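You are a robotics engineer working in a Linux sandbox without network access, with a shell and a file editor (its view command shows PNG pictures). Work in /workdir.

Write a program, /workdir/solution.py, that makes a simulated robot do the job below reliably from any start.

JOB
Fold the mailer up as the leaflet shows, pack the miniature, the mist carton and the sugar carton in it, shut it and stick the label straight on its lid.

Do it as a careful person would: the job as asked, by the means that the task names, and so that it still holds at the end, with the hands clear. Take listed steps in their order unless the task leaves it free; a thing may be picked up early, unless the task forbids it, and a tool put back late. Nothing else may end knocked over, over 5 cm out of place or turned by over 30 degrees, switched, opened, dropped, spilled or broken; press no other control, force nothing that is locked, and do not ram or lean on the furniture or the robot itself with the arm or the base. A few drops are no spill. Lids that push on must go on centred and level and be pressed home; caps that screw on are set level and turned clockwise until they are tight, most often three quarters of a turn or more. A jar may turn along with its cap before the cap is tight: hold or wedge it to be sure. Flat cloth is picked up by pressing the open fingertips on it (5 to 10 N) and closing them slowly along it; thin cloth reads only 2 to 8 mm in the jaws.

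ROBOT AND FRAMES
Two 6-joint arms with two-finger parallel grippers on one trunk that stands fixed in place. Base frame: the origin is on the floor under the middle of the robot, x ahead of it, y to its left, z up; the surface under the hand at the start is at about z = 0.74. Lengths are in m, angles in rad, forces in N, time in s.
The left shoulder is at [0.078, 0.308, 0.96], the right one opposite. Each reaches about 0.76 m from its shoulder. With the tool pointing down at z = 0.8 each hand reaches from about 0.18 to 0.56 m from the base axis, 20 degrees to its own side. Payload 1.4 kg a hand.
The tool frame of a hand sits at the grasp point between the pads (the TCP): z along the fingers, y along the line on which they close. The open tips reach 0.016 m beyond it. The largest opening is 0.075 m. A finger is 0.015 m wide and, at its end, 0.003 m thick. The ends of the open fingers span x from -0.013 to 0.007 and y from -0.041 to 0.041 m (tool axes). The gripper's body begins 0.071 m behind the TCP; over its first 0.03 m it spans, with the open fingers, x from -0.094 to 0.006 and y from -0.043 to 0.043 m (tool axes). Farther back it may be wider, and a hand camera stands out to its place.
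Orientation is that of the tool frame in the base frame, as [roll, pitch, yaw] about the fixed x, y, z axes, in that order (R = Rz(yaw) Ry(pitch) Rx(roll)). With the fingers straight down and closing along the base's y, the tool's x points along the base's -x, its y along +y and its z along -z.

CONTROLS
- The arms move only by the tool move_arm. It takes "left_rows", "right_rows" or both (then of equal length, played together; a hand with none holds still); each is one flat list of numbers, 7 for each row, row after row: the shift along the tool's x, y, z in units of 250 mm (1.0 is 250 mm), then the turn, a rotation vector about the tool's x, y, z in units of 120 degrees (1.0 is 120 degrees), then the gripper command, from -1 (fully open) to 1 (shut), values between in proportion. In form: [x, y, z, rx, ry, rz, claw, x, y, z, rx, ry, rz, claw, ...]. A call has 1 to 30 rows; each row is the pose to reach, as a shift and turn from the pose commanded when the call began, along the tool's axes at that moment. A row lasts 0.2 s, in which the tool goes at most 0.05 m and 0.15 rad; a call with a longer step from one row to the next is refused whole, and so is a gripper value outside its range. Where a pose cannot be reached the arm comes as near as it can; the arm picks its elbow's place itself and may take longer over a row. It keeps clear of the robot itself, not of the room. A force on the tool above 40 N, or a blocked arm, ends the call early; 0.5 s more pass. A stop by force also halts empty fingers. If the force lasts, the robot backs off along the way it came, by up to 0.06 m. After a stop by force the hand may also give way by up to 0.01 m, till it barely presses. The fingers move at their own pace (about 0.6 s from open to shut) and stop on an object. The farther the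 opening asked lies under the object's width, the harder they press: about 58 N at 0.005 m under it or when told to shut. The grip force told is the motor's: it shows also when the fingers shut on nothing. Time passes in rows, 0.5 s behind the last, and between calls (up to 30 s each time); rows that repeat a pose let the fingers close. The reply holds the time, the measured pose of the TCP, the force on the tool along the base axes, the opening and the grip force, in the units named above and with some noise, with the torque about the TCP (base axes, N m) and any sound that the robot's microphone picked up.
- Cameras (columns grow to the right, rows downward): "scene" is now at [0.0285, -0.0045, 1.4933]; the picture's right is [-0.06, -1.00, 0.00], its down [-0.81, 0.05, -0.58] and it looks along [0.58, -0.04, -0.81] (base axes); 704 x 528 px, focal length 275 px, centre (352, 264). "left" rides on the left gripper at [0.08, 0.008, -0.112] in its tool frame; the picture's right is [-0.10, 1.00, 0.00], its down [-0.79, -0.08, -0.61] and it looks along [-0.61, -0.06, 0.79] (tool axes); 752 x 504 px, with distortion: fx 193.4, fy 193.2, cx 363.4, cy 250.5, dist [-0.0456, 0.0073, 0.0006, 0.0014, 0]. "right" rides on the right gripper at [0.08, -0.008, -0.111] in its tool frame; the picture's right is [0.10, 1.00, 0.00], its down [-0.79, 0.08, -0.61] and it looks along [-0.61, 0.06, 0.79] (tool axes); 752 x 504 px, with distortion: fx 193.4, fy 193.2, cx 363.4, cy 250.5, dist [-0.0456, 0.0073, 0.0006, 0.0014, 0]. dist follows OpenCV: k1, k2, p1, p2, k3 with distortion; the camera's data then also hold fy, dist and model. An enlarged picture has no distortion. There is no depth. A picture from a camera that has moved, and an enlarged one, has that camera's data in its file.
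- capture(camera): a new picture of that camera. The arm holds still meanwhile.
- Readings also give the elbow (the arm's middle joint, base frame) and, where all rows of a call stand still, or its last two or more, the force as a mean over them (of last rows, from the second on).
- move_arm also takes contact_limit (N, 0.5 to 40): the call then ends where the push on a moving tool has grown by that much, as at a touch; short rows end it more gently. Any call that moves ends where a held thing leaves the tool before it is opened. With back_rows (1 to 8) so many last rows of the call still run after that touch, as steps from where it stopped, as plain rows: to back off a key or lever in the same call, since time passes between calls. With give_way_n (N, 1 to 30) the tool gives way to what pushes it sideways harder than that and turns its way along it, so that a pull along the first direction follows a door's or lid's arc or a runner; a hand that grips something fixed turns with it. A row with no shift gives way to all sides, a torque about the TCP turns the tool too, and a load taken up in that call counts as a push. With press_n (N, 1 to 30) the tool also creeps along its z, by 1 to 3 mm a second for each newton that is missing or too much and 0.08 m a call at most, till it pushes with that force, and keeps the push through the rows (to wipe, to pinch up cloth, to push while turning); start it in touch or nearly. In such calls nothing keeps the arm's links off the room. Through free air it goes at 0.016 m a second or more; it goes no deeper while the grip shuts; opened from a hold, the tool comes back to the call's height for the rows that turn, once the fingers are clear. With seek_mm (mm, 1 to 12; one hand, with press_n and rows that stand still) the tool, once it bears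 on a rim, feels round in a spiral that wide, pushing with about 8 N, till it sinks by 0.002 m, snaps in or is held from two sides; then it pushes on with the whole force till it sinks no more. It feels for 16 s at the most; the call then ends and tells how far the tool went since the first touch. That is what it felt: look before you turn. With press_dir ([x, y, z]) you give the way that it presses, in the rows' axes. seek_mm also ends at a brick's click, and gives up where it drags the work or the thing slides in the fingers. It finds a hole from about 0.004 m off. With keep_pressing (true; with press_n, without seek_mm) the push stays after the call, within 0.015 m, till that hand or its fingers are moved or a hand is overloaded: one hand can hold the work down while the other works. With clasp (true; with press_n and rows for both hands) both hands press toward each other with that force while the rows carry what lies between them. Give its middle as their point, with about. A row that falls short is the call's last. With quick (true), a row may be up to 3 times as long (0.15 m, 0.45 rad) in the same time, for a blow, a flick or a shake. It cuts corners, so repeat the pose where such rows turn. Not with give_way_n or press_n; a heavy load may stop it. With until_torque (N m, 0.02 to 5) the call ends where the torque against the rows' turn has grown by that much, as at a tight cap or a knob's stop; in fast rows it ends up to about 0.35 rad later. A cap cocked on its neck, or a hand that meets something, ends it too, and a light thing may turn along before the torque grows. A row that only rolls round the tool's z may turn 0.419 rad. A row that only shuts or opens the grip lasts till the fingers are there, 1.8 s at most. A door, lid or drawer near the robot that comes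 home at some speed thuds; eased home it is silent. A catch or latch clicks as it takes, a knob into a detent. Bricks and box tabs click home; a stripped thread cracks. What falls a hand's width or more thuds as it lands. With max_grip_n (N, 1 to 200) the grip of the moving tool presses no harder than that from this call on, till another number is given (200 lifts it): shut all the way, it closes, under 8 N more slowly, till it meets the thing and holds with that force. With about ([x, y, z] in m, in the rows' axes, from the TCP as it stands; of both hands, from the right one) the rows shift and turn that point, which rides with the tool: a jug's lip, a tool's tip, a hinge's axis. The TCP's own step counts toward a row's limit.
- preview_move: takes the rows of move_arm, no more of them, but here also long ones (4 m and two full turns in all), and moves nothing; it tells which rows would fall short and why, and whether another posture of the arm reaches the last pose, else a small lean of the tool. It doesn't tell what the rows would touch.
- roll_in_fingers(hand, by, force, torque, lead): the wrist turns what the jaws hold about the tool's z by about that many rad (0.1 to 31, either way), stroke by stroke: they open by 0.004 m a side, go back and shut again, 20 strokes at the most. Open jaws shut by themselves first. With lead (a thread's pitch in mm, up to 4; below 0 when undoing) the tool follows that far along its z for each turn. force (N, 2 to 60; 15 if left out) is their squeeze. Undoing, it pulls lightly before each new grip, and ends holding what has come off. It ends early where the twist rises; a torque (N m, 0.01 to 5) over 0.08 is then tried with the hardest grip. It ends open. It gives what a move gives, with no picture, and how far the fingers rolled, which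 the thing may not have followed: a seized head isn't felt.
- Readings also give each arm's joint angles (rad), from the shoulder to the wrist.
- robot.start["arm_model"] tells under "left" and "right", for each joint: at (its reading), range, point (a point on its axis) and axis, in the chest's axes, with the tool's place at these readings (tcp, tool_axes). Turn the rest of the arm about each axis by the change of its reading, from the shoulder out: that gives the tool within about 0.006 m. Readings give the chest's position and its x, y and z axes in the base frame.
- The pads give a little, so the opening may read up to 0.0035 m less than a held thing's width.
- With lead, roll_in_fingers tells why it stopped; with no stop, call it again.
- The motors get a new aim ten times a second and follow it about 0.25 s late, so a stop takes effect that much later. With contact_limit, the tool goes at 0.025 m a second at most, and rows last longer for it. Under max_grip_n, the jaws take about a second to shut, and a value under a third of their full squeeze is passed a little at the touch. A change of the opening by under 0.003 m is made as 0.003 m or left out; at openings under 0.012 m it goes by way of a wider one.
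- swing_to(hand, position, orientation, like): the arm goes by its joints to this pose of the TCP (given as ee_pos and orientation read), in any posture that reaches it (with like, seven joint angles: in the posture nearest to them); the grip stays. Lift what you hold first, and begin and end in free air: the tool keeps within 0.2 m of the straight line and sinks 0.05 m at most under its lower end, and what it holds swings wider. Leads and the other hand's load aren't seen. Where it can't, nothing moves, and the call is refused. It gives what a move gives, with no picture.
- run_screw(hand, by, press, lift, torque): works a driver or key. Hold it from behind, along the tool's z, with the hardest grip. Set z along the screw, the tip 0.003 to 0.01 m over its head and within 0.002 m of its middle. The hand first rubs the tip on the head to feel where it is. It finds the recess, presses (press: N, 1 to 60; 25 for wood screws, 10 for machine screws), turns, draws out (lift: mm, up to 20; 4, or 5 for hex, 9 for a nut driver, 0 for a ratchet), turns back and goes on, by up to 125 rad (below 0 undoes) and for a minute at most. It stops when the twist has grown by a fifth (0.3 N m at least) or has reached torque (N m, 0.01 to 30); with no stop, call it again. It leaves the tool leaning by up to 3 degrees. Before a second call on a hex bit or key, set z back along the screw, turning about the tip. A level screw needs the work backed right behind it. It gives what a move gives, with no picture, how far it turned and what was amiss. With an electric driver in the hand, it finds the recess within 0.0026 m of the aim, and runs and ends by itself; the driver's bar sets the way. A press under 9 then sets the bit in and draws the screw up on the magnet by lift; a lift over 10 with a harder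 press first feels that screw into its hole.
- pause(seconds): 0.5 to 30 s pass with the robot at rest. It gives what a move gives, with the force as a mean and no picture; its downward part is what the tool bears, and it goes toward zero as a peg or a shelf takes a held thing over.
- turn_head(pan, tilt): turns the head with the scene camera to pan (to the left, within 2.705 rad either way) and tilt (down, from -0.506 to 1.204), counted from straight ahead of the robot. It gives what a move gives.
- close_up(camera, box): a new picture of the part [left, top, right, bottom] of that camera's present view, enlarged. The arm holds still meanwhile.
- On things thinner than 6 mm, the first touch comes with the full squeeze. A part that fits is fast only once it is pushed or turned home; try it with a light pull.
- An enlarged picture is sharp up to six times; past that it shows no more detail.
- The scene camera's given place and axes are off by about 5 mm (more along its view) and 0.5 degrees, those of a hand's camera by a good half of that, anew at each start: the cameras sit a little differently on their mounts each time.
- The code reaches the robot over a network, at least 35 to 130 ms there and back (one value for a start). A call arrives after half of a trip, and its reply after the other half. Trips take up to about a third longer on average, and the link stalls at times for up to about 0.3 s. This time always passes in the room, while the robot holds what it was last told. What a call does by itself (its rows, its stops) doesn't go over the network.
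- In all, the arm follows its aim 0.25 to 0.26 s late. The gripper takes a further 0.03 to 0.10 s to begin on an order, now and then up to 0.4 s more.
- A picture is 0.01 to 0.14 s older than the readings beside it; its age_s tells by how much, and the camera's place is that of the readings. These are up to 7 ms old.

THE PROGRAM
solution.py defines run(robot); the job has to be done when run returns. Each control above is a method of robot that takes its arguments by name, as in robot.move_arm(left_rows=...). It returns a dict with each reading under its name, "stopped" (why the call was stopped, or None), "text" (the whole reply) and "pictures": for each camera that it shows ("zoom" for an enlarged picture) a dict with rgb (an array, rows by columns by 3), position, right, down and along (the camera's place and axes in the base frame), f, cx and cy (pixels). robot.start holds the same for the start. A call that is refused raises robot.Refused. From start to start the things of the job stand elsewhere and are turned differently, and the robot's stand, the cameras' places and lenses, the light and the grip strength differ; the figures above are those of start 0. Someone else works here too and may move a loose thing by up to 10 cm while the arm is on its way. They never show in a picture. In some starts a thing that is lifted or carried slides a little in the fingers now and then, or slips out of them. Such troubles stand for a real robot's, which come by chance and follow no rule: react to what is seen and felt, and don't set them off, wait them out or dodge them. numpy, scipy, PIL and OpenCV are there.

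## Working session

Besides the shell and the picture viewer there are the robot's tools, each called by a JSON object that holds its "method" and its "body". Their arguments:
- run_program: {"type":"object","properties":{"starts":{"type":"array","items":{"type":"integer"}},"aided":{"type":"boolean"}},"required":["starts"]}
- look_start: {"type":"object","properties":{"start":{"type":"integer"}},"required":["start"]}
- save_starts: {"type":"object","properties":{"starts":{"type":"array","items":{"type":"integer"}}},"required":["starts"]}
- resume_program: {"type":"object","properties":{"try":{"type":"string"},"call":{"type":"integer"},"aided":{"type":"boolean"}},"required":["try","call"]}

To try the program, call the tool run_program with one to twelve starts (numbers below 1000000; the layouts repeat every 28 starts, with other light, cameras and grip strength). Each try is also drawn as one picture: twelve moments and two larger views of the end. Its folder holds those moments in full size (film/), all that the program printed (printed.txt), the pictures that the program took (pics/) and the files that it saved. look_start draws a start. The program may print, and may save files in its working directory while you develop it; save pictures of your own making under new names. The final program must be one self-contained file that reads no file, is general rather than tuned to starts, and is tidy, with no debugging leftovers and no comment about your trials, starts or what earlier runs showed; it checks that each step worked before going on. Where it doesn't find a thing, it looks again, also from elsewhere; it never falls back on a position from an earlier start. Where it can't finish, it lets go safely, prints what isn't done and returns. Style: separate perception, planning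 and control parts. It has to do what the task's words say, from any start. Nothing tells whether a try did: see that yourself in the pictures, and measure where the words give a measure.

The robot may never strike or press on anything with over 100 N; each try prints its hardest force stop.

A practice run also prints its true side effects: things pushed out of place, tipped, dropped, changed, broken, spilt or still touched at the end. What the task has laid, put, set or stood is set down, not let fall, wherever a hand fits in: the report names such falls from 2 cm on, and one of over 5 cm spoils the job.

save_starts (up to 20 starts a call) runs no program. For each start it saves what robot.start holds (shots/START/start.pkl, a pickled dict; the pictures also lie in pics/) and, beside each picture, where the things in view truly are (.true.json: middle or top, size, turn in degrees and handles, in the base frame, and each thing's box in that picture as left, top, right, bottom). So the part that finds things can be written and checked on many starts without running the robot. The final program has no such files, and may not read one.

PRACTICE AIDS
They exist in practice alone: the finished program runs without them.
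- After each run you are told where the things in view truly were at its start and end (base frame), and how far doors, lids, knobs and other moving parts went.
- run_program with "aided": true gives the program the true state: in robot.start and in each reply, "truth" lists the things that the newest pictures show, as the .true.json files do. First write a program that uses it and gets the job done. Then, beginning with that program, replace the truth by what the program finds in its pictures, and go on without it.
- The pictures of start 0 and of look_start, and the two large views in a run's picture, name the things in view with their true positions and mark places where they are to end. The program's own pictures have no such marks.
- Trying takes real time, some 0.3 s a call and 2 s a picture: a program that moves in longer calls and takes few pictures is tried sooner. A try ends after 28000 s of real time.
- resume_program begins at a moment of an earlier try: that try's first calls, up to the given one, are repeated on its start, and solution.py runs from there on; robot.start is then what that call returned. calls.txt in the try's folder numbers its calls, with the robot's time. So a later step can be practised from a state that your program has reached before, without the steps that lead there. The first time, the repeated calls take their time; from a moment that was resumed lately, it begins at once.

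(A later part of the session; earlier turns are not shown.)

```bash
cd /workdir; cat src/60_job.py
```

```text
# ----------------------------------------------------------------------------------------------
# The job
# ----------------------------------------------------------------------------------------------

class Step:
    """A part of the job: its motions, the crease angles (least, usual, most) that it has to leave, and the creases it locks square."""

    def __init__(self, name, motions, folds, locks=()):
        self.name, self.motions, self.folds = name, motions, folds
        self.usual = {**dict.fromkeys(locks, 90), **{panel: usual for panel, (_, usual, _) in folds.items()}}

    def do(self, job):
        self.motions(*job.hands)
        job.box = job.box.folded(**self.usual)

    def done(self, job):
        job.observe(self.folds)
        return job.recognised and all(least <= job.box.angles[panel] <= most for panel, (least, _, most) in self.folds.items())


class Packing(Step):
    def __init__(self, carton):
        super().__init__('packing the ' + carton, lambda left, right: [lay_in(left, CARTONS[carton], lean, 3) for lean in (0, 38)], {})
        self.carton = carton

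    def do(self, job):
        cargo = take_carton(job, self.carton)
        lay_in(job.hands[0], cargo.size, cargo.lean, 3 + sum(1000 * CARTONS[other][2] for other in job.packed))
        job.laid = self.carton

    def done(self, job):
        """Glare can hide a carton's colour, so one that was laid in also counts if it is nowhere on the table."""
        if lies_in(job.observe(), job.box, self.carton) or (job.laid == self.carton and not job.seek(self.carton)):
            job.packed.append(self.carton)
            job.cartons.pop(self.carton, None)
        job.laid = None
        job.stand_back()
        return self.carton in job.packed


class Shutting(Step):
    def done(self, job):
        expected = job.box
        if lid_is_down(job.observe(**self.usual), job.box):
            return True
        job.box = expected
        job.observe(['lid', 'flap'], lid=0, flap=65, wingL=100, wingR=100)
        return False


class Labelling(Step):
    def do(self, job):
        if not job.held:
            take_label(job)
        self.motions(*job.hands)

    def done(self, job):
        offset = label_offset(job.observe(), job.box.frame @ Frame(mm(0, 0, 69)))
        job.note(f'label {offset and (offset.p.round(4), offset.yaw)}')
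        return offset is not None and abs(offset.yaw) < 10


def by_right(motions):
    return lambda left, right: motions(right, left)


EAR, SQUARE = (72, 92, 112), (75, 90, 105)
STEPS = [
    Step('the left back ear', fold_back_ear, {'back earL': EAR}),
    Step('the front wall', fold_front_wall, {'front': (70, 86, 105), 'front earL': (-30, 18, 140)}),
    Step('the left front ear', fold_front_ear, {'front earL': EAR}),
    Step('the right back ear', by_right(fold_back_ear), {'back earR': EAR}),
    Step('the right front ear', by_right(fold_front_ear), {'front earR': EAR}),
    Step('the back and left walls', fold_first_side, {'outerL': SQUARE, 'lid': (-60, -25, 20)},
         ['front', 'back', 'front earL', 'back earL', 'topL', 'innerL']),
    Step('the right wall', by_right(fold_second_side), {'outerR': SQUARE}, ['front earR', 'back earR', 'topR', 'innerR']),
    *map(Packing, CARTONS),
    Step('the left wing', fold_wing, {'wingL': (85, 100, 125)}),
    Step('the right wing', by_right(fold_wing), {'wingR': (85, 100, 125)}),
    Step('the tuck flap', by_right(fold_flap), {'flap': (38, 55, 110)}),
    Shutting('shutting the lid', by_right(shut_lid), {}, ['lid', 'flap', 'wingL', 'wingR']),
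    Labelling('the label', by_right(lay_label), {})]

# From where a hand's camera looks at the blank: place (ahead, outward, up), lean to the side, lean ahead, roll.
STATIONS = [((0, 80, 160), 0, 0, 0), ((30, 60, 130), 10, 0, -70), ((40, 130, 120), 40, 10, -20), ((-40, 140, 110), 45, 30, 50),
            ((-40, 30, 130), 5, 30, 0), ((-20, -20, 130), 20, 10, 70), ((20, -30, 130), 0, 5, 100), ((-20, 110, 120), -15, -10, 40),
            ((-50, 90, 110), 0, 0, -80)]
# From where it searches the table: ahead, outward (m), lean ahead.
LOOKOUTS = [(0.33, 0.4, 10), (0.42, 0.25, 25), (0.32, 0.17, 0), (0.42, 0.05, 25)]


class Job:
    """What is known of the things on the table, and the way through the steps."""

    def __init__(self, robot):
        self.rig = Rig(robot)
        self.hands = [Hand(self, hand) for hand in HANDS]
        self.box = self.table = self.label = self.tint = self.laid = None
        self.recognised = False
        self.tilt = self.skew = 0.
        self.cartons, self.held, self.packed = {}, {}, []

    @property
    def models(self):
        return {hand: arm.model for hand, arm in self.rig.arms.items()}

    def obstacles(self, hand, without=None, carrying=True):
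        points = [self.box.points] + [carton.points for name, carton in self.cartons.items() if name != without]
        other = np.vstack(self.rig.arms[HANDS[hand == 'left']].parts)
        cargo = self.held[hand].points if carrying and hand in self.held else np.zeros((0, 3))
        return Obstacles(self.models[hand], self.table, np.vstack(points), other, cargo)

    def look(self, point, size):
        view = self.rig.look(point, size)
        view.balance(self.tint)
        return view

    def evidence(self, size):
        arms = [part for arm in self.rig.arms.values() for part in arm.parts]
        return Evidence(self.look(self.box.frame(mm(0, 50, 40)), size), self.table, arms)

    def observe(self, doubts=(), **expected):
        """Look where the mailer is and how it is folded, farther round if it is not as expected; gives the picture."""
        self.box = self.box.folded(**expected)
        for again in (True, True, False):
            evidence = self.evidence(0.46)
            seen = see_mailer(evidence, self.box, doubts)
            mismatch = evidence.mismatch(seen)
            if again and mismatch > 0.1:
                self.box = search_mailer(self.evidence(0.8), self.box)
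            elif again and np.linalg.norm(seen.frame.p - self.box.frame.p) > 0.025:
                self.box = Mailer(seen.frame, self.box.angles)
            else:
                self.box, self.recognised = seen, mismatch < 0.15
                return evidence.view

    def label_offset(self, expected):
        """How the held label lies in the frame, counted from the mailer's, where it should be."""
        offset = label_offset(self.look(self.box.frame(expected.p), 0.25), self.box.frame @ expected)
        self.note(f'held label {offset and (offset.p.round(4), offset.yaw)}')
        if offset is None and find_label(self.look(self.label.p, 0.22)):
            self.held.clear()
            raise Trouble('the label has stayed on its feeder')
        return offset

    def survey(self):
        """Find the blank, the label, the table and the cartons, and fit the arms to what their cameras see."""
        rig = self.rig
        rig.move(0.2, **{hand: [parked(model)] for hand, model in self.models.items()})
        rig.take(rig.robot.turn_head(pan=0., tilt=1.1))
        blank, score = search_blank(rig.look())
        if score < 0.3:
            raise Trouble('the blank is not in sight')
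        view = rig.look(blank(mm(0, 60, 0)), 0.46)
        blank = fit_blank(view, blank)[0]
        rig.eye_error = fit_camera(view, view.frame, blank, (3, 2), spread=(.005, .01))[0] @ view.frame.inverse()
        self.box = Mailer(blank)
        view = rig.look(vec(0.45, 0, TABLE), 1.05)
        self.tint = table_tint(view)
        view.balance(self.tint)
        self.locate_label()
        self.table = find_table(view, blank, feeder_under(self.label))
        self.observe()
        for hand in self.hands:
            self.calibrate(hand.within(Frame()))
        for name in CARTONS:
            self.locate(name)
            self.stand_back()
        self.tilt, self.skew = max(product((40, 33, 26), (22, 11, 0)), key=lambda way: min(
            0.5, *(ease(self.models['right'], aim, self.label, None) for aim in label_stroke(*way))))

    def calibrate(self, hand):
        arm, s, blank = hand.arm, SIDE[hand.name], self.box.frame
        middle = vec(np.clip(blank.p[0], 0.35, 0.40), s * np.clip(s * blank.p[1], -0.04, 0.10), TABLE)
        sights = []
        for place, side, ahead, roll in STATIONS:
            aim = Aim(Frame(middle + mm(*place) * [1, s, 1], rx(-s * side) @ ry(-ahead) @ rz(-s * roll) @ DOWN), OPEN)
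            if self.obstacles(hand.name).clearance(aim) < 0.02:
                continue
            hand.reach(aim)
            view, mount = self.rig.hand_view(hand.name)
            edges = sight_blank(view, blank, len(sights) < 2)
            if edges:
                sights.append((arm.true_q, mount, edges))
                arm.refit(sights)
        hand.park()
        self.note(f'calibrated {hand.name} {[round(float(np.median(np.abs(e.misfit(arm.model.camera(q, m))))), 1) for q, m, e in sights]}')
        if len(sights) < 4:
            raise Trouble(f'the {hand.name} camera does not see the blank')

    def look_from_hand(self):
        view = self.rig.hand_view('left')[0]
        view.balance(table_tint(view))
        return view

    def search(self, spots):
        """Pictures of these spots (middle, size) from the head; then, against glare, of the table from the left hand."""
        for middle, size in spots:
            yield self.look(middle, size)
        for x, y, ahead in LOOKOUTS:
            aim = Aim(Frame([x, y, TABLE + 0.17], ry(-ahead) @ DOWN), OPEN)
            if self.obstacles('left').clearance(aim) > 0.02:
                self.hands[0].within(Frame()).reach(aim)
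                yield self.look_from_hand()

    def seek(self, name):
        """A carton on the table, where it was last seen or else anywhere; or None."""
        def allowed(point):
            in_box = self.box.stands_open and Block(self.box.frame, mm(186, 110, 68)).distance(point) < 0
            return self.table.inside(point) > 0 and self.table.clearance(point) > 0 and not in_box

        last = [(self.cartons[name].frame.p, 0.26)] if name in self.cartons else []
        for view in self.search(last + [(vec(0.45, y, TABLE), 0.55) for y in (0.28, 0.4, 0., -0.3)]):
            carton = find_carton(view, name, allowed)
            if carton and view.shows(view.project(carton.corners)).all():
                return carton
        return None

    def locate(self, name):
        carton = self.seek(name)
        if carton is None:
            raise Trouble(f'the {name} is not in sight')
        self.cartons[name] = carton
        return carton

    def locate_label(self):
        """Find the label on its feeder."""
        for middle, size in ((vec(0.45, 0, TABLE), 1.05), (vec(0.4, -0.35, TABLE), 0.55), (vec(0.4, 0.35, TABLE), 0.55)):
            label = find_label(self.look(middle, size))
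            if label:
                self.label = find_label(self.look(label.p, 0.22)) or label
                return
        raise Trouble('the label is not in sight')

    def locate_from_hand(self, name):
        return find_carton(self.look_from_hand(), name, lambda point: np.linalg.norm(point - self.cartons[name].frame.p) < 0.15)

    def stand_back(self):
        for hand in self.hands:
            hand.park()

    def let_go(self):
        """Take both hands off the mailer, and put back a carton that is in the jaws."""
        self.rig.brace, cargo = None, self.held.get('left')
        if cargo and self.hands[0].holds(1000 * cargo.size[1]):
            put_down(self, cargo.source.frame)
        self.held.pop('left', None)
        self.rig.move(0.06, **{name: [arm.aim.eased] for name, arm in self.rig.arms.items()})
        for hand in (hand.within(Frame()) for hand in self.hands if hand.name not in self.held):
            obstacles = self.obstacles(hand.name)
            loose = hand.aim.opened(1000 * min(OPEN, max(hand.aim.width, hand.arm.width + 0.014)))
            if obstacles.clearance(loose) < 0.015:
                hand.go(loose, speed=0.06, max_grip_n=200)
                hand.go(*obstacles.raised(loose, unit(UP - loose.frame.R[:, 2]), loose.tips[2] - TABLE + 0.05), speed=0.06)
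        self.observe()
        self.stand_back()

    def make_room(self, demands, reluctance):
        """Bring the mailer to a place that suits the next step, with no carton in the way."""
        for moves in range(10):
            places = plan_places(self.box.frame, demands, reluctance + 0.5 * moves)
            self.note('places ' + ' '.join(f'{p.p[0]*1000:.0f},{p.p[1]*1000:.0f},{p.yaw:.0f}:{d.cost(Frame([p.p],[p.R]))[0]:.1f}' for p, d in zip(places, demands)) if len(demands) == len(STEPS) and moves == 0 else None)
            stays = np.allclose(places[0].p, self.box.frame.p) and np.allclose(places[0].R, self.box.frame.R)
            path = slide_path(self.box, places[0], self.table)
            now = np.vstack([*path(Mailer(Frame(), self.box.angles).points[::2]), places[0](demands[0].footprint)])
            later = np.vstack([now, *(place(step.footprint) for place, step in zip(places, demands))])
            for name in sorted(self.cartons, key=lambda name: np.linalg.norm(self.cartons[name].frame.p - shoulder('left'))):
                if self.cartons[name].distance(now).min() < 0.015 and (stays or within_reach(self.obstacles('left', name), self.cartons[name])):
                    put_aside(self, name, later)
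            if stays:
                return
            try:
                (move_by_wall if self.box.stands_open else slide)(self, places[0])
                self.stand_back()
                self.observe()
            except Trouble as trouble:
                print(f'moving the mailer: {trouble}')
                self.let_go()
        raise Trouble('the mailer cannot be brought to its place')

    def work(self):
        shapes = [Mailer(Frame())]
        for step in STEPS:
            shapes.append(shapes[-1].folded(**step.usual))
        demands = [Rehearsal(self, step, shape).demands for step, shape in zip(STEPS, shapes)]
        for k, step in enumerate(STEPS):
            if k < self.first: continue  # DEV
            for attempt in range(3):
                self.begin(k)  # DEV
                try:
                    self.make_room(demands[k:], 0.3 if attempt else 1.)
                    step.do(self)
                    self.stand_back()
                except Trouble as trouble:
                    print(f'{step.name}: {trouble}')
                    self.let_go()
                if step.done(self):
                    break
                if not self.recognised:
                    raise Trouble(f'{step.name} has left the mailer out of shape')
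            else:
                raise Trouble(f'{step.name} is not done')


def run(robot):
    job = Job(robot)
    try:
        job.survey()
        job.work()
    except Trouble as trouble:
        print(f'The job is not finished: {trouble}.')
```

```bash
cd /workdir; cat src/32_hand.py; cat dev/dbg.py dev/all.py dev/mk.sh dev/ed.py
```

```text
class Hand:
    """One hand at work. It takes the right hand's poses in the mailer's frame, or its own in a given frame."""

    def __init__(self, job, name, frame=None):
        self.job, self.name, self.frame, self.rig, self.arm = job, name, frame, job.rig, job.rig.arms[name]

    def within(self, frame):
        return Hand(self.job, self.name, frame)

    def placed(self, aim):
        return aim.carried(self.frame) if self.frame else aim.of(self.name).carried(self.job.box.frame)

    @property
    def side(self):
        """The letter that ends the names of the panels on its side."""
        return self.name[0].upper()

    @property
    def aim(self):
        if self.frame:
            return self.arm.aim.carried(self.frame.inverse())
        return self.arm.aim.carried(self.job.box.frame.inverse()).of(self.name)

    @property
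    def clicks(self):
        return self.rig.clicks

    @property
    def lag(self):
        return self.arm.lag

    def holds(self, width):
        """Whether the jaws have stopped on a thing of that width (mm)."""
        return abs(1000 * self.arm.width - width + 1) < 5

    def go(self, *aims, speed=0.12, **options):
        self.rig.move(speed, options, **{self.name: [self.placed(aim) for aim in aims]})

    def reach(self, aim):
        """Go to an aim in free air by a way that touches nothing."""
        self.rig.move(0.2, **{self.name: self.job.obstacles(self.name).route(self.arm.aim.eased, self.placed(aim))})

    def follow(self, aims, most, speed=0.05):
        """Go from aim to aim against what resists, pushing along the way by up to most (N) harder than planned."""
        extra, last = 0., self.arm.aim
        for aim in map(self.placed, aims):
            way, last = unit(aim.tips - last.tips), aim
            for _ in range(3):
                self.rig.move(speed, **{self.name: [aim.pushing(aim.push + extra * way)]})
                extra = np.clip(extra + 0.8 * self.arm.lacking @ way, -1., most)
                self.job.trace(self, extra, way)  # DEV
                if self.arm.lag @ way < 0.005 or extra == most:
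                    break

    def feel(self, touch):
        """Touch the table, and correct the arm's model for the height that the fingertip finds."""
        self.go(touch.shifted(0.005 * UP))
        self.go(touch.pushing(-4 * UP), speed=0.03)
        self.job.note(f'felt {self.arm.lag[2] * 1000:.1f}')
        self.arm.shift(np.clip(self.arm.lag[2], -0.004, 0.004))
        self.go(touch.shifted(0.003 * UP), speed=0.04)

    def settle(self):
        self.rig.settle(self.name)

    def wait(self, seconds):
        self.rig.take(self.rig.robot.pause(seconds=seconds))

    def park(self):
        rest = parked(self.arm.model)
        if np.linalg.norm(self.arm.aim.tips - rest.tips) > 0.02:
            self.within(Frame()).reach(rest.opened(0) if self.name in self.job.held else rest)

    def hover(self, aim):
        """Reach an aim just short of the mailer, and make sure that it is still there."""
        for _ in range(3):
            self.reach(aim)
            self.job.observe()
            if np.linalg.norm(self.aim.tips - aim.tips) < 0.008:
                return
        raise Trouble('the mailer does not stay in its place')

    def press(self, touch, force):
        """Hold the mailer down."""
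        self.hover(touch.shifted(0.02 * UP))
        self.go(touch.shifted(0.008 * UP), touch, touch.pushing(-force * UP), speed=0.04)
        self.rig.brace = self.name

    def lift_off(self):
        self.rig.brace = None
        self.go(self.aim.eased, self.aim.eased.shifted(0.02 * UP), speed=0.06)


class StandIn(Hand):
    """Notes the aims that a motion asks of a hand instead of taking them."""

    def __init__(self, job, name):
        self.job, self.name, self.rig, self.aims = job, name, self, []

    @property
    def aim(self):
        return self.aims[-1]

    @property
    def clicks(self):
        return len(self.aims)

    def holds(self, width):
        return True

    def go(self, *aims, **options):
        self.aims += aims

    def follow(self, aims, most, speed=None):
        self.aims += aims

    def idle(self, *arguments):
        """Nothing to note."""

    reach = hover = feel = go
    lag = np.zeros(3)
    settle = wait = park = idle


class Rehearsal:
    """Goes through a step's motions without the robot to find the room that they take."""

    def __init__(self, job, step, box):
        self.box, self.skew, self.held = box, job.skew, {}
        hands = [StandIn(self, hand) for hand in HANDS]
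        step.motions(*hands)
        self.demands = Demands({hand.name: [aim.of(hand.name) for aim in hand.aims] for hand in hands}, box, job.models, job.table)

    def observe(self, **expected):
        self.box = self.box.folded(**expected)

    def label_offset(self, expected):
        return None
    def note(self, *a, **k): pass  # DEV
    def keep(self, *a, **k): pass  # DEV


import pickle, time, traceback
np.set_printoptions(precision=4, suppress=True, linewidth=170)
TRUE_NAME = {'front wall': 'front', 'back wall': 'back', 'lid': 'lid', 'tuck flap': 'flap'}
for _s, _w in (('L', 'left'), ('R', 'right')):
    TRUE_NAME.update({f'{_w} front ear': 'front ear' + _s, f'{_w} back ear': 'back ear' + _s, f'{_w} outer wall': 'outer' + _s, f'{_w} wall top': 'top' + _s,
                      f'{_w} inner wall': 'inner' + _s, f'{_w} lid wing': 'wing' + _s})
SHORT = {n: {'front': 'F', 'back': 'B', 'lid': 'Lid', 'flap': 'Fl'}.get(n) or ''.join(w[0] for w in n[:-1].split()) + n[-1] for n in PANELS}


class Spy:
    """Counts calls and keeps the truth."""
    def __init__(self, robot):
        self.r = robot; self.start = robot.start; self.Refused = robot.Refused; self.n = 0; self.truth = {}
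    def __getattr__(self, name):
        def call(**kw):
            rep = getattr(self.r, name)(**kw); self.n += 1
            if rep.get('stopped'): print(f'#{self.n} STOP', rep['stopped'][:110])
            heard = rep.get('text', '').partition('heard')[2].split('\n')[0]
            if heard and not globals().get('Fake'): print(f'#{self.n} heard{heard[:60]}')
            if rep.get('truth'): self.truth = {t['name'].replace('mailer ', ''): t for t in rep['truth']}
            return rep
        return call


def freeze(o):
    if isinstance(o, dict): return {k: freeze(v) for k, v in o.items()}
    if isinstance(o, (list, tuple)): return type(o)(freeze(v) for v in o)
    if type(o).__name__ in ('Frame', 'Aim', 'Arm', 'ArmModel', 'Mailer', 'Block', 'Table', 'Cargo'): return {'__c': type(o).__name__, **freeze(o.__dict__)}
    return o
def thaw(o):
    if isinstance(o, dict):
        d = {k: thaw(v) for k, v in o.items() if k != '__c'}
        if '__c' in o: x = object.__new__(globals()[o['__c']]); x.__dict__.update(d); return Mailer(x.frame, x.angles) if o['__c'] == 'Mailer' else x
        return d
    if isinstance(o, (list, tuple)): return type(o)(thaw(v) for v in o)
    return o
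def pack_view(v):
    return dict(png=cv2.imencode('.png', v.rgb)[1].tobytes(), position=v.frame.p, right=v.frame.R[:, 0], down=v.frame.R[:, 1], along=v.frame.R[:, 2], f=v.f[0], fy=v.f[1], cx=v.centre[0], cy=v.centre[1], dist=v.dist)


class Dev(Job):
    """Takes the mailer from the truth, and logs."""
    first, last, tries, verbose, C, step = 0, 99, 1, True, None, -1
    def __init__(s, robot):
        spy = Spy(robot); s.log = []; s.shown = {}; s.sticky = {}
        st = min(map(pickle.loads, STATES), key=lambda st: abs(st['reply']['t'] - robot.start['t']) + 100 * np.abs(vec(*st['reply']['left_ee_pos']) - robot.start['left_ee_pos']).sum()) if 'STATES' in globals() else None
        if st: spy.n, spy.start = st['n'], st['reply']
        Job.__init__(s, spy)
        if st:
            s.rig.__dict__.update(thaw(st['rig'])); s.__dict__.update(thaw(st['job'])); s.hands = [Hand(s, h) for h in HANDS]; s.first = s.step; s.rig.look()
        s.L, s.R = s.hands
    def keep(s):
        st = dict(n=s.rig.robot.n, reply={k: v for k, v in s.rig.reply.items() if k not in ('pictures', 'truth')},
                  rig=freeze({k: v for k, v in s.rig.__dict__.items() if k not in ('robot', 'reply', 'overview')}),
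                  job=freeze({k: v for k, v in s.__dict__.items() if k not in ('rig', 'hands', 'L', 'R', 'log', 'demands', 'first', 'last', 'tries', 'verbose')}))
        pickle.dump(st, open(f'state{s.rig.robot.n}.pkl', 'wb'))
    def true_box(s):
        T = s.rig.robot.truth; m = T.get('mailer')
        if m is None: return None, 0, 0
        F = flat(*m['centre'][:2], m['yaw'])
        if s.C is None: s.C = s.box.frame @ F.inverse()
        s.sticky.update({TRUE_NAME[k]: t['now'] for k, t in T.items() if 'now' in t})
        return Mailer(s.C @ F, s.sticky), m['tilt'], m['centre'][2] - 0.7415
    def shot(s, tag, v=None, prior=None):
        v = v or s.look(s.box.frame(mm(0, 50, 40)), 0.46); box, tilt, z = s.true_box()
        s.log.append(dict(n=s.rig.robot.n, tag=tag, step=s.step, view=pack_view(v), tint=s.tint, true=freeze(box), tilt=tilt, prior=freeze(prior or s.box), seen=freeze(s.box), arms=freeze(s.rig.arms), T=s.rig.robot.truth, cartons=freeze(s.cartons), C=freeze(s.C)))
        return box, tilt, z
    def tell(s, box, tilt, z):
        if box is None: return 'no truth'
        d = s.box.frame.inverse() @ box.frame; out = ''
        for n, a in box.angles.items():
            if abs(a - s.shown.get(n, 0)) > 2.5: out += f'{SHORT[n]}={a:.0f} '; s.shown[n] = a
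        if np.abs(d.p).max() > 0.0025 or abs(d.yaw) > 1.5 or tilt > 1: out += f'|{d.p[0] * 1000:.0f},{d.p[1] * 1000:.0f},{d.yaw:.0f}' + (f' t{tilt}' if tilt > 1 else '')
        return out
    def now(s, hand):
        a = hand.arm; r = lambda v: ','.join(f'{x:.0f}' for x in v); B = s.box.frame.R.T; m = vec(SIDE[hand.name] * -1, 1, 1)
        return f"{hand.name[0].upper()}(e {r(-m * (B @ a.lag) * 1000)} L {r(m * (B @ a.load))} w{a.width * 1000:.0f})"
    def note(s, tag, *hands):
        if tag is None: return
        if getattr(s, 'traced', ''): print('   lag/extra', s.traced); s.traced = ''
        if not hands: print(f'#{s.rig.robot.n}', tag)
        elif s.verbose: print(f' {s.rig.robot.n + 1}', tag, *(s.now(h) for h in hands), s.tell(*s.shot(tag)))
    def evidence(s, size):
        if size > 0.5: print(f' {s.rig.robot.n} SEARCH')
        s.ev = Job.evidence(s, size); return s.ev
    def observe(s, doubts=(), **expected):
        prior = s.box.folded(**expected); view = Job.observe(s, doubts, **expected); mis = s.ev.mismatch(s.box); del s.ev
        box, tilt, z = s.shot('observe', view, prior); t = s.tell(box, tilt, z) if box else ''; d = prior.frame.inverse() @ s.box.frame
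        fresh = [TRUE_NAME[k] for k, v in s.rig.robot.truth.items() if 'now' in v]
        seen = ' '.join(f'{SHORT[n]}~{a:.0f}' for n, a in s.box.angles.items() if n in doubts or (n in fresh and abs(a - box.angles[n]) > 10) or (not box and abs(a - prior.angles[n]) > 8))
        moved = f'moved {d.p[0] * 1000:.0f},{d.p[1] * 1000:.0f},{d.yaw:.0f}' if np.abs(d.p).max() > 0.005 or abs(d.yaw) > 3 else ''
        if t or seen or moved or mis > 0.06: print(f' {s.rig.robot.n} obs', *filter(None, (t, seen, moved, f'MIS {mis:.2f}' * int(mis > 0.06))))
        return view
    def begin(s, k):
        s.step = k
        if k > s.last: raise Trouble('enough')
        s.keep(); print(f'== {k} {STEPS[k].name} state{s.rig.robot.n} t={s.rig.reply["t"]:.0f}')
    def trace(s, hand, extra, way): s.traced = getattr(s, 'traced', '') + f' {hand.arm.lag @ way * 1000:.0f}/{extra:.1f}'
    def main(s, body=None):
        try:
            if s.box is None: s.survey()
            (body or s.work)()
        except Trouble as e: print('END:', e)
        except Exception: print(traceback.format_exc())
        s.keep(); print('last state', s.rig.robot.n, 't', s.rig.reply['t'])
        for i in range(0, len(s.log), 50): pickle.dump(s.log[i:i + 50], open(f'log{i:04d}.pkl', 'wb'))


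def WHY(o, *aims):
    for a in aims:
        q, room = o.model.solve(a.frame); body = np.vstack([*o.model.parts(q, a.width)[1:], a.frame(o.cargo)])
        print('   why', a.tips, 'q', q.round(2), 'room %.2f things %.3f table %.3f other %.3f z %.3f plat %.3f' % (room, o.things.query(body)[0].min(), o.table.clearance(body).min(), o.other_arm.query(body)[0].min(), body[:, 2].min() - TABLE, platform_room(body)))


if 'sys' not in globals():
    import builtins
    def print(*a, **k):
        with open('out.txt', 'a') as f: builtins.print(*a, file=f)
        if globals().get('LOUD') or str(a[0]).startswith(('END', 'last', 'Traceback')): builtins.print(*a)


def _park(self, park=Hand.park):
    if self.job.verbose and self.job.step >= 0 and np.linalg.norm(self.arm.aim.tips - self.job.box.frame.p) < 0.3:
        t = self.job.tell(*self.job.shot('park'))
        if t: print(f' {self.rig.robot.n} park', t)
    park(self)
Hand.park = _park

def run(robot):
    Dev(robot).main()
#!/bin/bash
# usage: mk.sh main.py [state.pkl ...]
cd /workdir; cat src/*.py dev/dbg.py $1 > solution.py; shift
if [ -n "$1" ]; then python3 -c "
import sys
print('\nSTATES =', repr([open(f,'rb').read() for f in sys.argv[1:]]))" "$@" >> solution.py; fi
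python3 -m py_compile solution.py
def sub(f, a, b):
    f = '/workdir/src/' + f + '.py' if '/' not in f else f
    s = open(f).read(); assert s.count(a) == 1, (f, a, s.count(a)); open(f, 'w').write(s.replace(a, b))
def between(f, a, b, new):
    f = '/workdir/src/' + f + '.py' if '/' not in f else f
    s = open(f).read(); i = s.index(a); k = s.index(b, i) if b else len(s); open(f, 'w').write(s[:i] + new + s[k:])
```

```bash
cd /workdir; cat src/20_poses.py
```

```text
# ----------------------------------------------------------------------------------------------
# Planning: poses. All are written for the right hand in the mailer's frame (mm, degrees); the
# left hand takes their mirror image.
# ----------------------------------------------------------------------------------------------

class Aim:
    """A tool frame to be reached, the jaws' opening there and the force to put on what it touches."""

    def __init__(self, frame, width, push=(0, 0, 0)):
        self.frame, self.width, self.push = frame, width, np.array(push, float)

    @property
    def tips(self):
        return self.frame(vec(0, 0, TIP))

    def toward(self, other, s):
        a, b = self.frame, other.frame
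        frame = Frame(a.p + s * (b.p - a.p), a.R @ rotv(s * logv(a.R.T @ b.R)))
        return Aim(frame, self.width + s * (other.width - self.width), self.push + s * (other.push - self.push))

    def carried(self, frame):
        return Aim(frame @ self.frame, self.width, frame.R @ self.push)

    def pushing(self, push):
        return Aim(self.frame, self.width, push)

    def shifted(self, shift):
        return Aim(Frame(self.frame.p + shift, self.frame.R), self.width, self.push)

    def tilted(self, degrees):
        """Turned about the x axis through the fingertips."""
        return self.carried(Frame(self.tips, rx(degrees)) @ Frame(-self.tips)).pushing(self.push)

    @property
    def eased(self):
        return Aim(self.frame, self.width)

    def backed(self, distance):
        """Drawn back along the fingers (mm)."""
        return self.shifted(-distance / 1000 * self.frame.R[:, 2])

    def opened(self, width):
        return Aim(self.frame, width / 1000, self.push)

    def of(self, hand):
        """The same for either hand: the left one takes the mirror image."""
        if hand == 'right':
            return self
        flip = vec(-1, 1, 1)
        return Aim(Frame(flip * self.frame.p, flip[:, None] * self.frame.R * vec(1, -1, 1)), self.width, flip * self.push)


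def steps(first, last, step):
    """Values from behind first up to last, about step apart."""
    return np.linspace(first, last, int(np.ceil(abs(last - first) / step)) + 1)[1:]


def pose(at, lean=(0, 0), camera=90, width=0., push=(0, 0, 0), finger=None):
    """Fingertips at a place, pointing down with a lean (inward, backward).

    camera: where the hand's camera stands, from outward (0) over the front (90) to inward (180).
    finger: if given, the place is that of the fingertip which lies this way."""
    z = unit([-np.tan(np.radians(lean[0])), np.tan(np.radians(lean[1])), -1])
    y = unit(np.cross(z, [cos(camera), -sin(camera), 0]))
    R = np.array([np.cross(y, z), y, z]).T
    aside = 0 if finger is None else np.sign(y @ finger) * (width / 2 + 1.5) / 1000
    return Aim(Frame(mm(*at) - R @ vec(0, aside, TIP), R), width / 1000, push)


def on(panel, point, **angles):
    """Where a point of the flat blank gets to when creases are folded."""
    return Mailer(Frame(), angles).place(panel)(mm(*point)) * 1000


def turning(panel, first, last):
    """What carries a thing along with a wall from one angle to another."""
    return Mailer(Frame(), {panel: last}).place(panel) @ Mailer(Frame(), {panel: first}).place(panel).inverse()


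class Sweep:
    """One open finger that takes a flat panel by its edge and swings it over its crease."""

    def __init__(self, crease, way, length, torque, lean, camera, width):
        self.crease, self.way, self.length, self.torque = vec(*crease, 1.5), way, length, torque
        self.lean, self.camera, self.width = lean, camera, width
        self.tilt = abs(vec(*lean, 0) @ way)

    def depth(self, angle):
        """How far the fingertip can overlap the edge at that angle without touching the table."""
        return min(12., (self.length * sin(angle) - 2.2 - 6 * sin(sum(self.lean) - self.tilt)) / cos(self.tilt))

    def at(self, angle, overlap, squeeze=0., press=1., clear=0., up=0.):
        """The fingertip overlaps the edge, squeezes toward the crease (N) and pushes press times what the crease takes."""
        along, across = self.way * cos(angle) + UP * sin(angle), UP * cos(angle) - self.way * sin(angle)
        if angle + self.tilt < 90:
            shaft, face = self.way * sin(self.tilt) + UP * cos(self.tilt), self.way * cos(self.tilt) - UP * sin(self.tilt)
            lever, place = self.length, self.length * along - 1.5 * across - overlap * shaft + 1.5 * face
        else:
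            lever, place = self.length - overlap, (self.length - overlap) * along - 3 * across
        push = press * self.torque / lever * across - squeeze * along
        return pose(self.crease + place + clear * self.way + up * UP, self.lean, self.camera, self.width, push, self.way)


FRONT_EAR_EDGE = Sweep((90, -76), OUT, 42, 50, (8, 0), 90, 40)
BACK_EAR_EDGE = Sweep((90, 76), OUT, 42, 50, (8, 0), 90, 40)
BACK_EAR = Sweep((90, 76), OUT, 42, 50, (28, 0), 90, 30)
FRONT_WALL = Sweep((45, -46.5), -BACK, 66.5, 170, (25, 30), 0, 30)


def under_front_ear(x, z, width):
    return pose((x, -80, z), (55, 0), 90, width, finger=-UP)


def on_front_ear(angle, width=0, up=0, wall=90):
    return pose(on('front earR', (115, -88.5, 1.5), front=wall, **{'front earR': angle}) + up * UP, (0, 0), min(180 - angle, 160), width)


def on_front_wall(z=42, width=0, down=0, y=-46.5):
    return pose((55, y, z), (25, 0), 0, width, -down * UP)


def on_box_front(width=0, up=0, down=0):
    return pose((45 + 0.3 * up, -46.5, 46 + up), (42, 0), 0, width, -down * UP)


def on_back_ear(wall, lean, width=0, up=0, down=0):
    grip = on('back earR', (121, 88.5, 1.5), back=wall, **{'back earR': 90})
    return pose(grip + 13 * vec(0, sin(lean), -cos(lean)) + up * UP, (0, lean), 90, width, -down * UP)


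def against_lid(angle, clear=0):
    return pose(on('flap', (-40, 245, 6 + clear), back=90, lid=angle), (45, 15 - angle / 3), 20, push=(clear == 0) * vec(0, cos(angle), sin(angle)))


def under_side(x, z):
    return pose((x, 5, z), (50, 0))


def behind_side(angle):
    """The inner fingertip behind the side's flat strip, which stands at that angle."""
    lean = np.interp(angle, (30, 90), (50, 30)), np.interp(angle, (0, 90), (0, 15))
    return pose(on('outerR', (205, -5, -2), outerR=angle), lean, 90, np.interp(angle, (45, 90), (0, 58)), vec(-sin(angle), 0, cos(angle)), -OUT)


def over_side(angle):
    """The inner fingertip on the inner wall, rolled over by that angle, the other behind the outer wall."""
    spot = np.interp(angle, (60, 150), (212, 218)), np.interp(angle, (60, 150), (-5, 6)), -1.5
    lean = np.interp(angle, (0, 90, 150), (30, 20, 0)), np.interp(angle, (0, 25), (15, 20))
    width = np.interp(angle, (90, 120, 150), (60, 56, 39))
    push = np.interp(angle, (60, 120), (1.2, 2)) * vec(-cos(angle), 0, -sin(angle))
    return pose(on('innerR', spot, outerR=90, topR=angle / 2, innerR=angle / 2), lean, 90, width, push, -OUT)


def inside_side(z, out, down=0.):
    """One fingertip low on the rolled inner wall, the other clear of the outer one."""
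    return pose((83, 6, z), (-6, 20), 90, 32, out * OUT - down * UP, -OUT)


def astride_side(width, z=14, push=(0, 0, 0), y=-5):
    return pose((90, y, z), (0, 20), 90, width, push)


def behind_wing(angle, lid, clear=0., press=1.):
    """The front fingertip on the wing's outer face; from 100 degrees on, the rear one closes in behind the lid."""
    place = on('wingR', (124, 163, -2 - clear), back=90, lid=lid, wingR=angle)
    width = min(70, 42 * sin(angle) + 2 + np.interp(angle, (100, 140, 170), (20, 3, -1.5))) if angle > 90 else 70
    push = press * (angle < 125) * 1.3 * vec(-sin(angle), -cos(angle), 0)
    return pose(place, (58, 0), 0, width, push, -BACK).tilted(-8)


def on_flap(angle, lid, width=0., clear=0., skew=0.):
    """The jaws round the flap's corner."""
    place = on('flap', (50 + 0.77 * clear, 230 + 0.64 * clear, 1.5), back=90, lid=lid, flap=angle)
    return pose(place, (50, 0), 0, width).tilted(lid + angle + skew)


def on_side_top(x, up=0, down=0):
    return pose((x, -24, 74 + up), (63, 0), 0, 30, -down * UP)


def over_flap(lid, flap, clear=0., width=72):
    """The front fingertip on the flap's outer face, with the push that the two creases take."""
    place = on('flap', (10, 248, -1.5 - clear), back=90, lid=lid, flap=flap)
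    normal = np.interp(flap, (50, 100, 115), (0.5, 3.3, 5.5))
    along = (np.interp(lid, (-20, 20), (0, 150)) - normal * (45 + 90 * cos(flap))) / (90 * sin(flap))
    push = normal * -vec(0, cos(lid + flap), sin(lid + flap)) + along * vec(0, -sin(lid + flap), cos(lid + flap))
    return pose(place, (12, 25), 0, width, push * (clear == 0), -BACK)


def on_lid(lid, lean, width, force, back=0.):
    """The rear fingertip on the lid."""
    place = on('lid', (10, 155, -1), back=90, lid=lid)
    return pose(place, (12, lean), 0, width, back * BACK - force * UP, BACK)


def fingertip(place, lean=(0, 0), camera=90):
    """The shut fingertips on flat card."""
    return pose((*place, 3), lean, camera)


def round_carton(size, lean, width, up=0.):
    """The jaws across a carton, in its frame."""
    return pose((0, 0, max(1000 * size[2] - 10, 6) + up), (lean, 0), 0, width)


def at_label(y, z, tilt, width, skew):
    """The lower fingertip of the right hand, which comes from the label's free end."""
    return pose(vec(0, y, z) + width / 2 * vec(0, cos(tilt), sin(tilt)), (skew, 0), 180, width).tilted(tilt)


def on_shut_lid(x, y, up=0., down=0.):
    return pose((x, y, 70 + up), (35, -15), 0, 0, -down * UP)


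def touches(box):
    """Ways in which a hand can press on the mailer to drag it: on flat card or on the shut lid."""
    if box.shut:
        spots, cameras, leans = [(72, 0, 70)], (-40, 0, 40), (25, 40)
    else:
        spots = [(x, y, 3) for x, y in ((-200, 0), (-130, 0), (0, 0), (130, 0), (200, 0), (0, 170), (0, 235), (-110, 165), (110, 165))]
        cameras, leans = range(0, 360, 45), (0, 25)
    return [pose(spot, (lean * cos(camera), lean * sin(camera)), camera) for spot, camera, lean in product(spots, cameras, leans)]
```

```bash
cd /workdir; cat src/30_rig.py; cat src/14_mailer.py
```

```text
# ----------------------------------------------------------------------------------------------
# Control
# ----------------------------------------------------------------------------------------------

FRICTION = vec(.0045, .012, .0095, .007, .0075, .006)   # how far each joint stays behind its command, rad
BACKLASH = vec(.003, .0007, .0007, .0009, .0026, .002)


class Arm:
    """One arm's state: what it was told, and what that takes to overcome friction."""

    def __init__(self, hand, reply):
        self.hand, self.model = hand, ArmModel(hand)
        self.read(reply)
        self.lash = np.zeros(6)
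        self.restart(Aim(self.reading, self.width))

    def read(self, reply):
        angles = reply[self.hand + '_orientation']
        self.reading = Frame(reply[self.hand + '_ee_pos'], Rotation.from_euler('xyz', angles).as_matrix())
        self.q = inverse(self.hand, self.reading)[0]
        self.width = reply[self.hand + '_gripper_width']
        self.force = vec(*reply[self.hand + '_contact_force'])

    def restart(self, command):
        self.command, self.goal, self.lead = command, self.q, np.zeros(6)
        self.aim = Aim(self.tool, command.width)

    @property
    def true_q(self):
        return self.q - self.lash

    @property
    def tool(self):
        return self.model.tool(self.true_q)

    @property
    def load(self):
        """The force that the fingertips put on what they touch, from how far the joints are bent."""
        bent = (inverse(self.hand, self.command.frame)[0] - self.q) / FRICTION
        return np.linalg.lstsq(levers(self.hand, self.q) / (STIFFNESS * FRICTION)[:, None], bent, rcond=None)[0]

    @property
    def lag(self):
        """How far the fingertips are from their aim."""
        return self.aim.tips - self.tool(vec(0, 0, TIP))

    @property
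    def lacking(self):
        """The further push that would bring the fingertips to their aim."""
        arms = levers(self.hand, self.q)
        return np.linalg.solve(arms.T @ (arms / STIFFNESS[:, None]), self.lag)

    @property
    def parts(self):
        return self.model.parts(self.true_q, self.width)

    def refit(self, sights):
        fit_arm(self.model, sights)
        self.aim = Aim(self.model.tool(self.goal), self.aim.width)

    def shift(self, height):
        self.model.x = self.model.x + height * np.eye(len(self.model.x))[2]
        self.aim = self.aim.shifted(height * UP)

    def advance(self, aim):
        """Carry the plan on to an aim; gives what the motors have to be told for it."""
        goal, _ = self.model.solve(aim.frame)
        joints = chain(self.hand, goal)[1]
        friction = FRICTION + vec(0, 0.019, 0, 0, 0, 0) * (np.linalg.norm(joints[4] - joints[0]) - 0.35)
        limit = np.maximum(friction, np.abs(self.lead) - np.abs(goal - self.goal))
        self.lead = np.clip(self.lead + 3 * (goal - self.goal), -limit, limit)
        self.lash = np.clip(self.lash + (goal - self.goal), -BACKLASH, BACKLASH)
        self.goal, self.aim = goal, aim
        give = levers(self.hand, goal) @ aim.push / STIFFNESS
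        for share in np.linspace(1, 0, 21):
            told = forward(self.hand, np.clip(goal + self.lead + self.lash + share * give, Q_LO + 0.01, Q_HI - 0.01))
            if platform_room(told(hand_hull(0))) > 0.004:
                break
        return Aim(told, aim.width)

    def rows(self, commands):
        """move_arm's rows for these commands."""
        rows, origin = [], self.command.frame.inverse()
        for command in commands:
            step = origin @ command.frame
            rows += [*(step.p / 0.25), *(logv(step.R) / np.radians(120)), np.clip(1 - 2 * command.width / OPEN, -1, 1)]
        self.command = commands[-1]
        return [float(v) for v in rows]


def cut(here, plans, shift, turn, jaw):
    """Cut the hands' lists of aims into steps of limited size; the k-th aims of both are reached together."""
    paths = {hand: [] for hand in plans}
    for k in range(max(map(len, plans.values()))):
        there = {hand: plan[k] if k < len(plan) and plan[k] else here[hand] for hand, plan in plans.items()}
        count = 1
        for hand in plans:
            step = here[hand].frame.inverse() @ there[hand].frame
            count = max(count, np.linalg.norm(step.p) / shift, np.linalg.norm(logv(step.R)) / turn,
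                        abs(there[hand].width - here[hand].width) / jaw,
                        np.linalg.norm(there[hand].push - here[hand].push) / 2.5)
        count = int(np.ceil(count - 1e-6))
        for hand in plans:
            paths[hand] += [here[hand].toward(there[hand], (i + 1) / count) for i in range(count)]
        here = there
    return paths


class Rig:
    """The robot, moved and read in the table's frame."""

    def __init__(self, robot):
        self.robot, self.reply = robot, robot.start
        self.arms = {hand: Arm(hand, robot.start) for hand in HANDS}
        self.eye_error = Frame()
        self.overview = None
        self.brace = None   # the hand that holds the mailer down and pushes against the other
        self.clicks = 0

    def take(self, reply):
        self.reply = reply
        self.clicks += 'click' in reply['text'].partition('heard')[2]
        for arm in self.arms.values():
            arm.read(reply)

    def move(self, speed=0.12, options=None, **plans):
        """Take the hands through their lists of aims. A stop drops both hands' pushes, which are taken up again."""
        for hand, other in zip(HANDS, HANDS[::-1]):
            held = self.arms[hand].aim
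            if hand == self.brace and hand not in plans:
                plans[hand] = [held.pushing(held.push * UP - aim.push * (0.5, 0.5, 0)) for aim in plans[other]]
        for _ in range(8):
            paths = cut({hand: self.arms[hand].aim for hand in plans}, plans, 0.2 * speed, min(0.12, 0.04 + 0.6 * speed), 0.026)
            for hand, path in paths.items():
                rooms = [self.arms[hand].model.solve(aim.frame)[1] for aim in path]
                if min(rooms) < 0:
                    raise Trouble(f'the {hand} hand cannot reach {np.round(path[np.argmin(rooms)].frame.p, 3)}')
            pressing = {hand: [arm.aim] for hand, arm in self.arms.items() if hand not in plans and arm.aim.push.any()}
            plans = self.play(paths, options or {})
            if not plans:
                return
            if 'left the tool' not in self.reply['stopped']:
                break
            if pressing:
                self.move(0.06, **pressing)
        raise Trouble(f"a move was stopped ({self.reply['stopped']})")

    def play(self, paths, options):
        """Send the rows for these paths; gives what a stop has left of them."""
        commands = {hand: [self.arms[hand].advance(aim) for aim in path] for hand, path in paths.items()}
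        commands = cut({hand: self.arms[hand].command for hand in paths}, commands, 0.049, 0.148, OPEN)
        count = len(next(iter(commands.values())))
        for first in range(0, count, 30):
            told = {hand: self.arms[hand].command for hand in paths}
            rows = {hand + '_rows': self.arms[hand].rows(part[first:first + 30]) for hand, part in commands.items()}
            verdict = self.robot.preview_move(**rows)['text']
            if 'fall short' in verdict:
                for hand in paths:
                    self.arms[hand].restart(told[hand])
                raise Trouble(verdict)
            self.take(self.robot.move_arm(**rows, **options))
            if self.reply['stopped']:
                row = re.search(r'row (\d+)', self.reply['stopped'])
                done = min(first + (int(row[1]) - 1 if row else 0), count - 1)
                for hand, arm in self.arms.items():
                    arm.restart(Aim(arm.reading, (commands[hand][done] if hand in paths else arm.command).width))
                return {hand: path[done * len(path) // count:] for hand, path in paths.items()}
        return None

    def settle(self, *hands, tolerance=0.0012, tries=2):
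        """Take out what friction has left between a free hand and its aim."""
        for _ in range(tries):
            off = [h for h in hands if np.linalg.norm(self.arms[h].tool.p - self.arms[h].aim.frame.p) > tolerance]
            if not off:
                return
            for hand in off:
                arm = self.arms[hand]
                error = arm.goal - arm.true_q
                reverse = (error * arm.lead < 0) & (np.abs(error) > 0.002)
                arm.lead = np.where(reverse, np.sign(error) * 0.85 * FRICTION, arm.lead + error)
            self.play({hand: [self.arms[hand].aim] for hand in off}, {})

    def look(self, point=None, size=None):
        """A picture from the head camera: all of it, or enlarged to show size (m, top to bottom) round a point."""
        if point is None:
            view = self.overview = View(self.robot.capture(camera='scene')['pictures']['scene'])
        else:
            whole = self.overview
            radius = max(size / 2 * whole.f[0] / ((point - whole.frame.p) @ whole.frame.R[:, 2]), 30) * vec(4 / 3, 1)
            radius = np.minimum(radius, whole.size / 2)
            middle = np.clip(whole.project(point), radius, whole.size - radius)
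            box = [int(round(v)) for v in (*(middle - radius), *(middle + radius))]
            view = View(self.robot.close_up(camera='scene', box=box)['pictures']['zoom'])
        view.frame = self.eye_error @ view.frame
        return view

    def hand_view(self, hand):
        """A picture from a hand's camera, and that camera's mount on the tool."""
        arm = self.arms[hand]
        view = View(self.robot.capture(camera=hand)['pictures'][hand])
        mount = arm.reading.inverse() @ view.frame
        view.frame = arm.model.camera(arm.true_q, mount)
        return view, mount


def cut_edges(name):
    """Points on a panel's edges that are no creases, and the outward normals there."""
    points, normals = along_outline(PANELS[name][3][:, :2], 0.003)
    points[:, 2] = CARD / 2
    normals *= np.sign(np.sum((points - points.mean(0)) * normals))
    cut = np.ones(len(points), bool)
    for other, (parent, crease, way, _) in list(PANELS.items())[1:]:
        if name in (other, parent):
            cut &= np.abs((points - crease) @ way) > 0.001
    return points[cut], normals[cut]


CUT_EDGES = {name: cut_edges(name) for name in PANELS}
SLABS = {name: np.vstack([panel[3] + side * CARD / 2 * UP for side in (-1, 1)]) for name, panel in PANELS.items()}
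BORDERS = {name: ConvexHull(panel[3][:, :2]).equations for name, panel in PANELS.items()}


def unhidden(box, points, eye):
    """Which points no panel hides from the eye."""
    free = np.ones(len(points), bool)
    for name, border in BORDERS.items():
        back = Frame(-CARD / 2 * UP) @ box.place(name).inverse()
        near, far = back(points), back(eye)
        through = near + (far - near) * (near[:, 2] / (near[:, 2] - far[2] + 1e-12))[:, None]
        free &= (near[:, 2] * np.sign(far[2]) > -0.001) | ((through[:, :2] @ border[:, :2].T + border[:, 2]).max(1) > 0)
    return free


class Evidence:
    """What a picture tells of the mailer: its colour against the table's, and the rough lines of its cut edges."""

    def __init__(self, view, table, arms):
        def grown(mask, size):
            return cv2.dilate(np.float32(mask), np.ones((size, size)))

        brown = view.red + view.yellow
        card = np.clip((brown - np.clip(0.55 * grown(brown, 7), 0.11, 0.19)) / 0.05, -1, 1)
        foreign = (brown < -0.07) | (brown > 0.7) | (np.abs(view.red - view.yellow) > 0.15) | ((view.light < 55) & (brown < 0.18))
        foreign = cv2.morphologyEx(np.uint8(foreign), cv2.MORPH_OPEN, np.ones((5, 5)))
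        clear = grown(foreign, 7) + grown(view.covered(*arms), 9) == 0
        ground = view.cast(np.dstack(np.meshgrid(*(np.arange(2, n, 4) for n in view.size))), TABLE)
        top = (np.minimum(table.inside(ground) - 0.004, table.clearance(ground) + 0.01) > 0).reshape(-1, len(range(2, card.shape[1], 4)))
        top = cv2.resize(np.uint8(top), card.shape[::-1], interpolation=cv2.INTER_NEAREST)
        disc = cv2.getStructuringElement(cv2.MORPH_ELLIPSE, (7, 7))
        rough = np.log(cv2.morphologyEx(view.light, cv2.MORPH_CLOSE, disc) / cv2.morphologyEx(view.light, cv2.MORPH_OPEN, disc))
        self.view, self.card = view, np.float32(np.minimum(card, top) * clear)
        self.lines = cv2.GaussianBlur(np.clip(rough / 0.25 - 0.25, 0, 1.2) * clear * grown(card > 0, 3), (0, 0), 1.2)

    def cover(self, box):
        return self.view.covered(*(box.place(name)(slab) for name, slab in SLABS.items()))

    def edges(self, box):
        return np.vstack([box.place(name)(points) for name, (points, _) in CUT_EDGES.items()])

    def shown(self, box):
        """How well the camera sees each point of the cut edges."""
        points = self.edges(box)
        normals = np.vstack([normals @ box.place(name).R.T for name, (_, normals) in CUT_EDGES.items()])
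        rays = self.view.frame.p - points
        return np.maximum(np.sum(rays * normals, 1) / np.linalg.norm(rays, axis=1), 0) * unhidden(box, points, self.view.frame.p)

    def score(self, box, shown=None):
        lines = self.view.sample(self.lines, self.view.project(self.edges(box)))
        return self.card[self.cover(box)].sum() + 30 * lines @ (self.shown(box) if shown is None else shown)

    def mismatch(self, box):
        """The share of the evidence that speaks against the mailer being like this."""
        sign = np.where(self.cover(box), -1, 1)
        return np.sum(sign * self.card > 0.5) / max(np.sum(self.card > 0.5), 1)


def fit_mailer(evidence, box, creases, coarsest):
    """Shift and turn the mailer and fold these creases, by ever smaller steps, till it agrees best with the picture."""
    def varied(x):
        return Mailer(box.frame @ Frame(mm(*x[:2], 0), rz(x[2])), {**box.angles, **{c: box.angles[c] + a for c, a in zip(creases, x[3:])}})

    def score(x):
        return evidence.score(varied(x), shown) - 3 * np.abs(x[3:]).sum()

    x = np.zeros(3 + len(creases))
    for size in coarsest / 2. ** np.arange(np.log2(coarsest) + 2):
        moves = list(np.diag([size, size, size / 3] + [size] * len(creases))[:3 if size > 4 else None])
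        shown = evidence.shown(varied(x))
        best, idle = score(x), 0
        for move in cycle(moves + [-move for move in moves]):
            trial = score(x + move)
            x, best, idle = (x + move, trial, 0) if trial > best else (x, best, idle + 1)
            if idle == 2 * len(moves):
                break
    return varied(x)


def search_mailer(evidence, box):
    """The mailer's place, if it has been moved a long way."""
    shifts = range(-120, 121, 40)
    guesses = [Mailer(box.frame @ Frame(mm(x, y, 0), rz(turn)), box.angles) for x, y, turn in product(shifts, shifts, range(-48, 49, 16))]
    guesses.sort(key=lambda guess: -evidence.card[evidence.cover(guess)].sum())
    return max((fit_mailer(evidence, guess, [], 16) for guess in [box] + guesses[:4]), key=evidence.score)


def see_mailer(evidence, box, doubts):
    """The mailer as the picture shows it, starting from what is expected. The creases in doubt may be at any angle."""
    def scanned(guess):
        for _ in range(min(len(doubts), 2)):
            for crease in doubts:
                angles = range(-45, 70, 3) if crease == 'lid' else range(-6, 130, 3)
                guess = max((guess.folded(**{crease: angle}) for angle in [guess.angles[crease], *angles]), key=evidence.score)
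            guess = fit_mailer(evidence, guess, sorted({*guess.loose, *doubts}), 8)
        return guess

    fit = fit_mailer(evidence, box, box.loose, 32)
    return max(scanned(fit), scanned(box), key=evidence.score) if doubts else fit


def lid_is_down(view, box):
    """Whether the mailer's top is plain card all over."""
    light = view.sample(view.light, view.project(box.frame(lattice(mm(-70, -34, 69), mm(70, 36, 69), 0.002))))
    return np.mean(np.abs(np.log(light / np.median(light))) > 0.22) < 0.01


def lies_in(view, box, name):
    """Whether a carton's colour shows inside the open mailer."""
    patches = cv2.morphologyEx(np.uint8(colour_mask(view, name)), cv2.MORPH_OPEN, np.ones((5, 5)))
    return patches[view.covered(Block(box.frame, mm(170, 88, 68)).corners)].mean() > 0.045


def label_offset(view, expected):
    """How the label lies in the frame where it is expected; None if it is not there."""
    view.frame = expected.inverse() @ view.frame
    block = find_block(view, 'label', [LABEL], 0., lambda middle: np.linalg.norm(middle) < 0.04)
    return block and Frame(block.frame.p, rz(wrap(block.frame.yaw, 180)))
```

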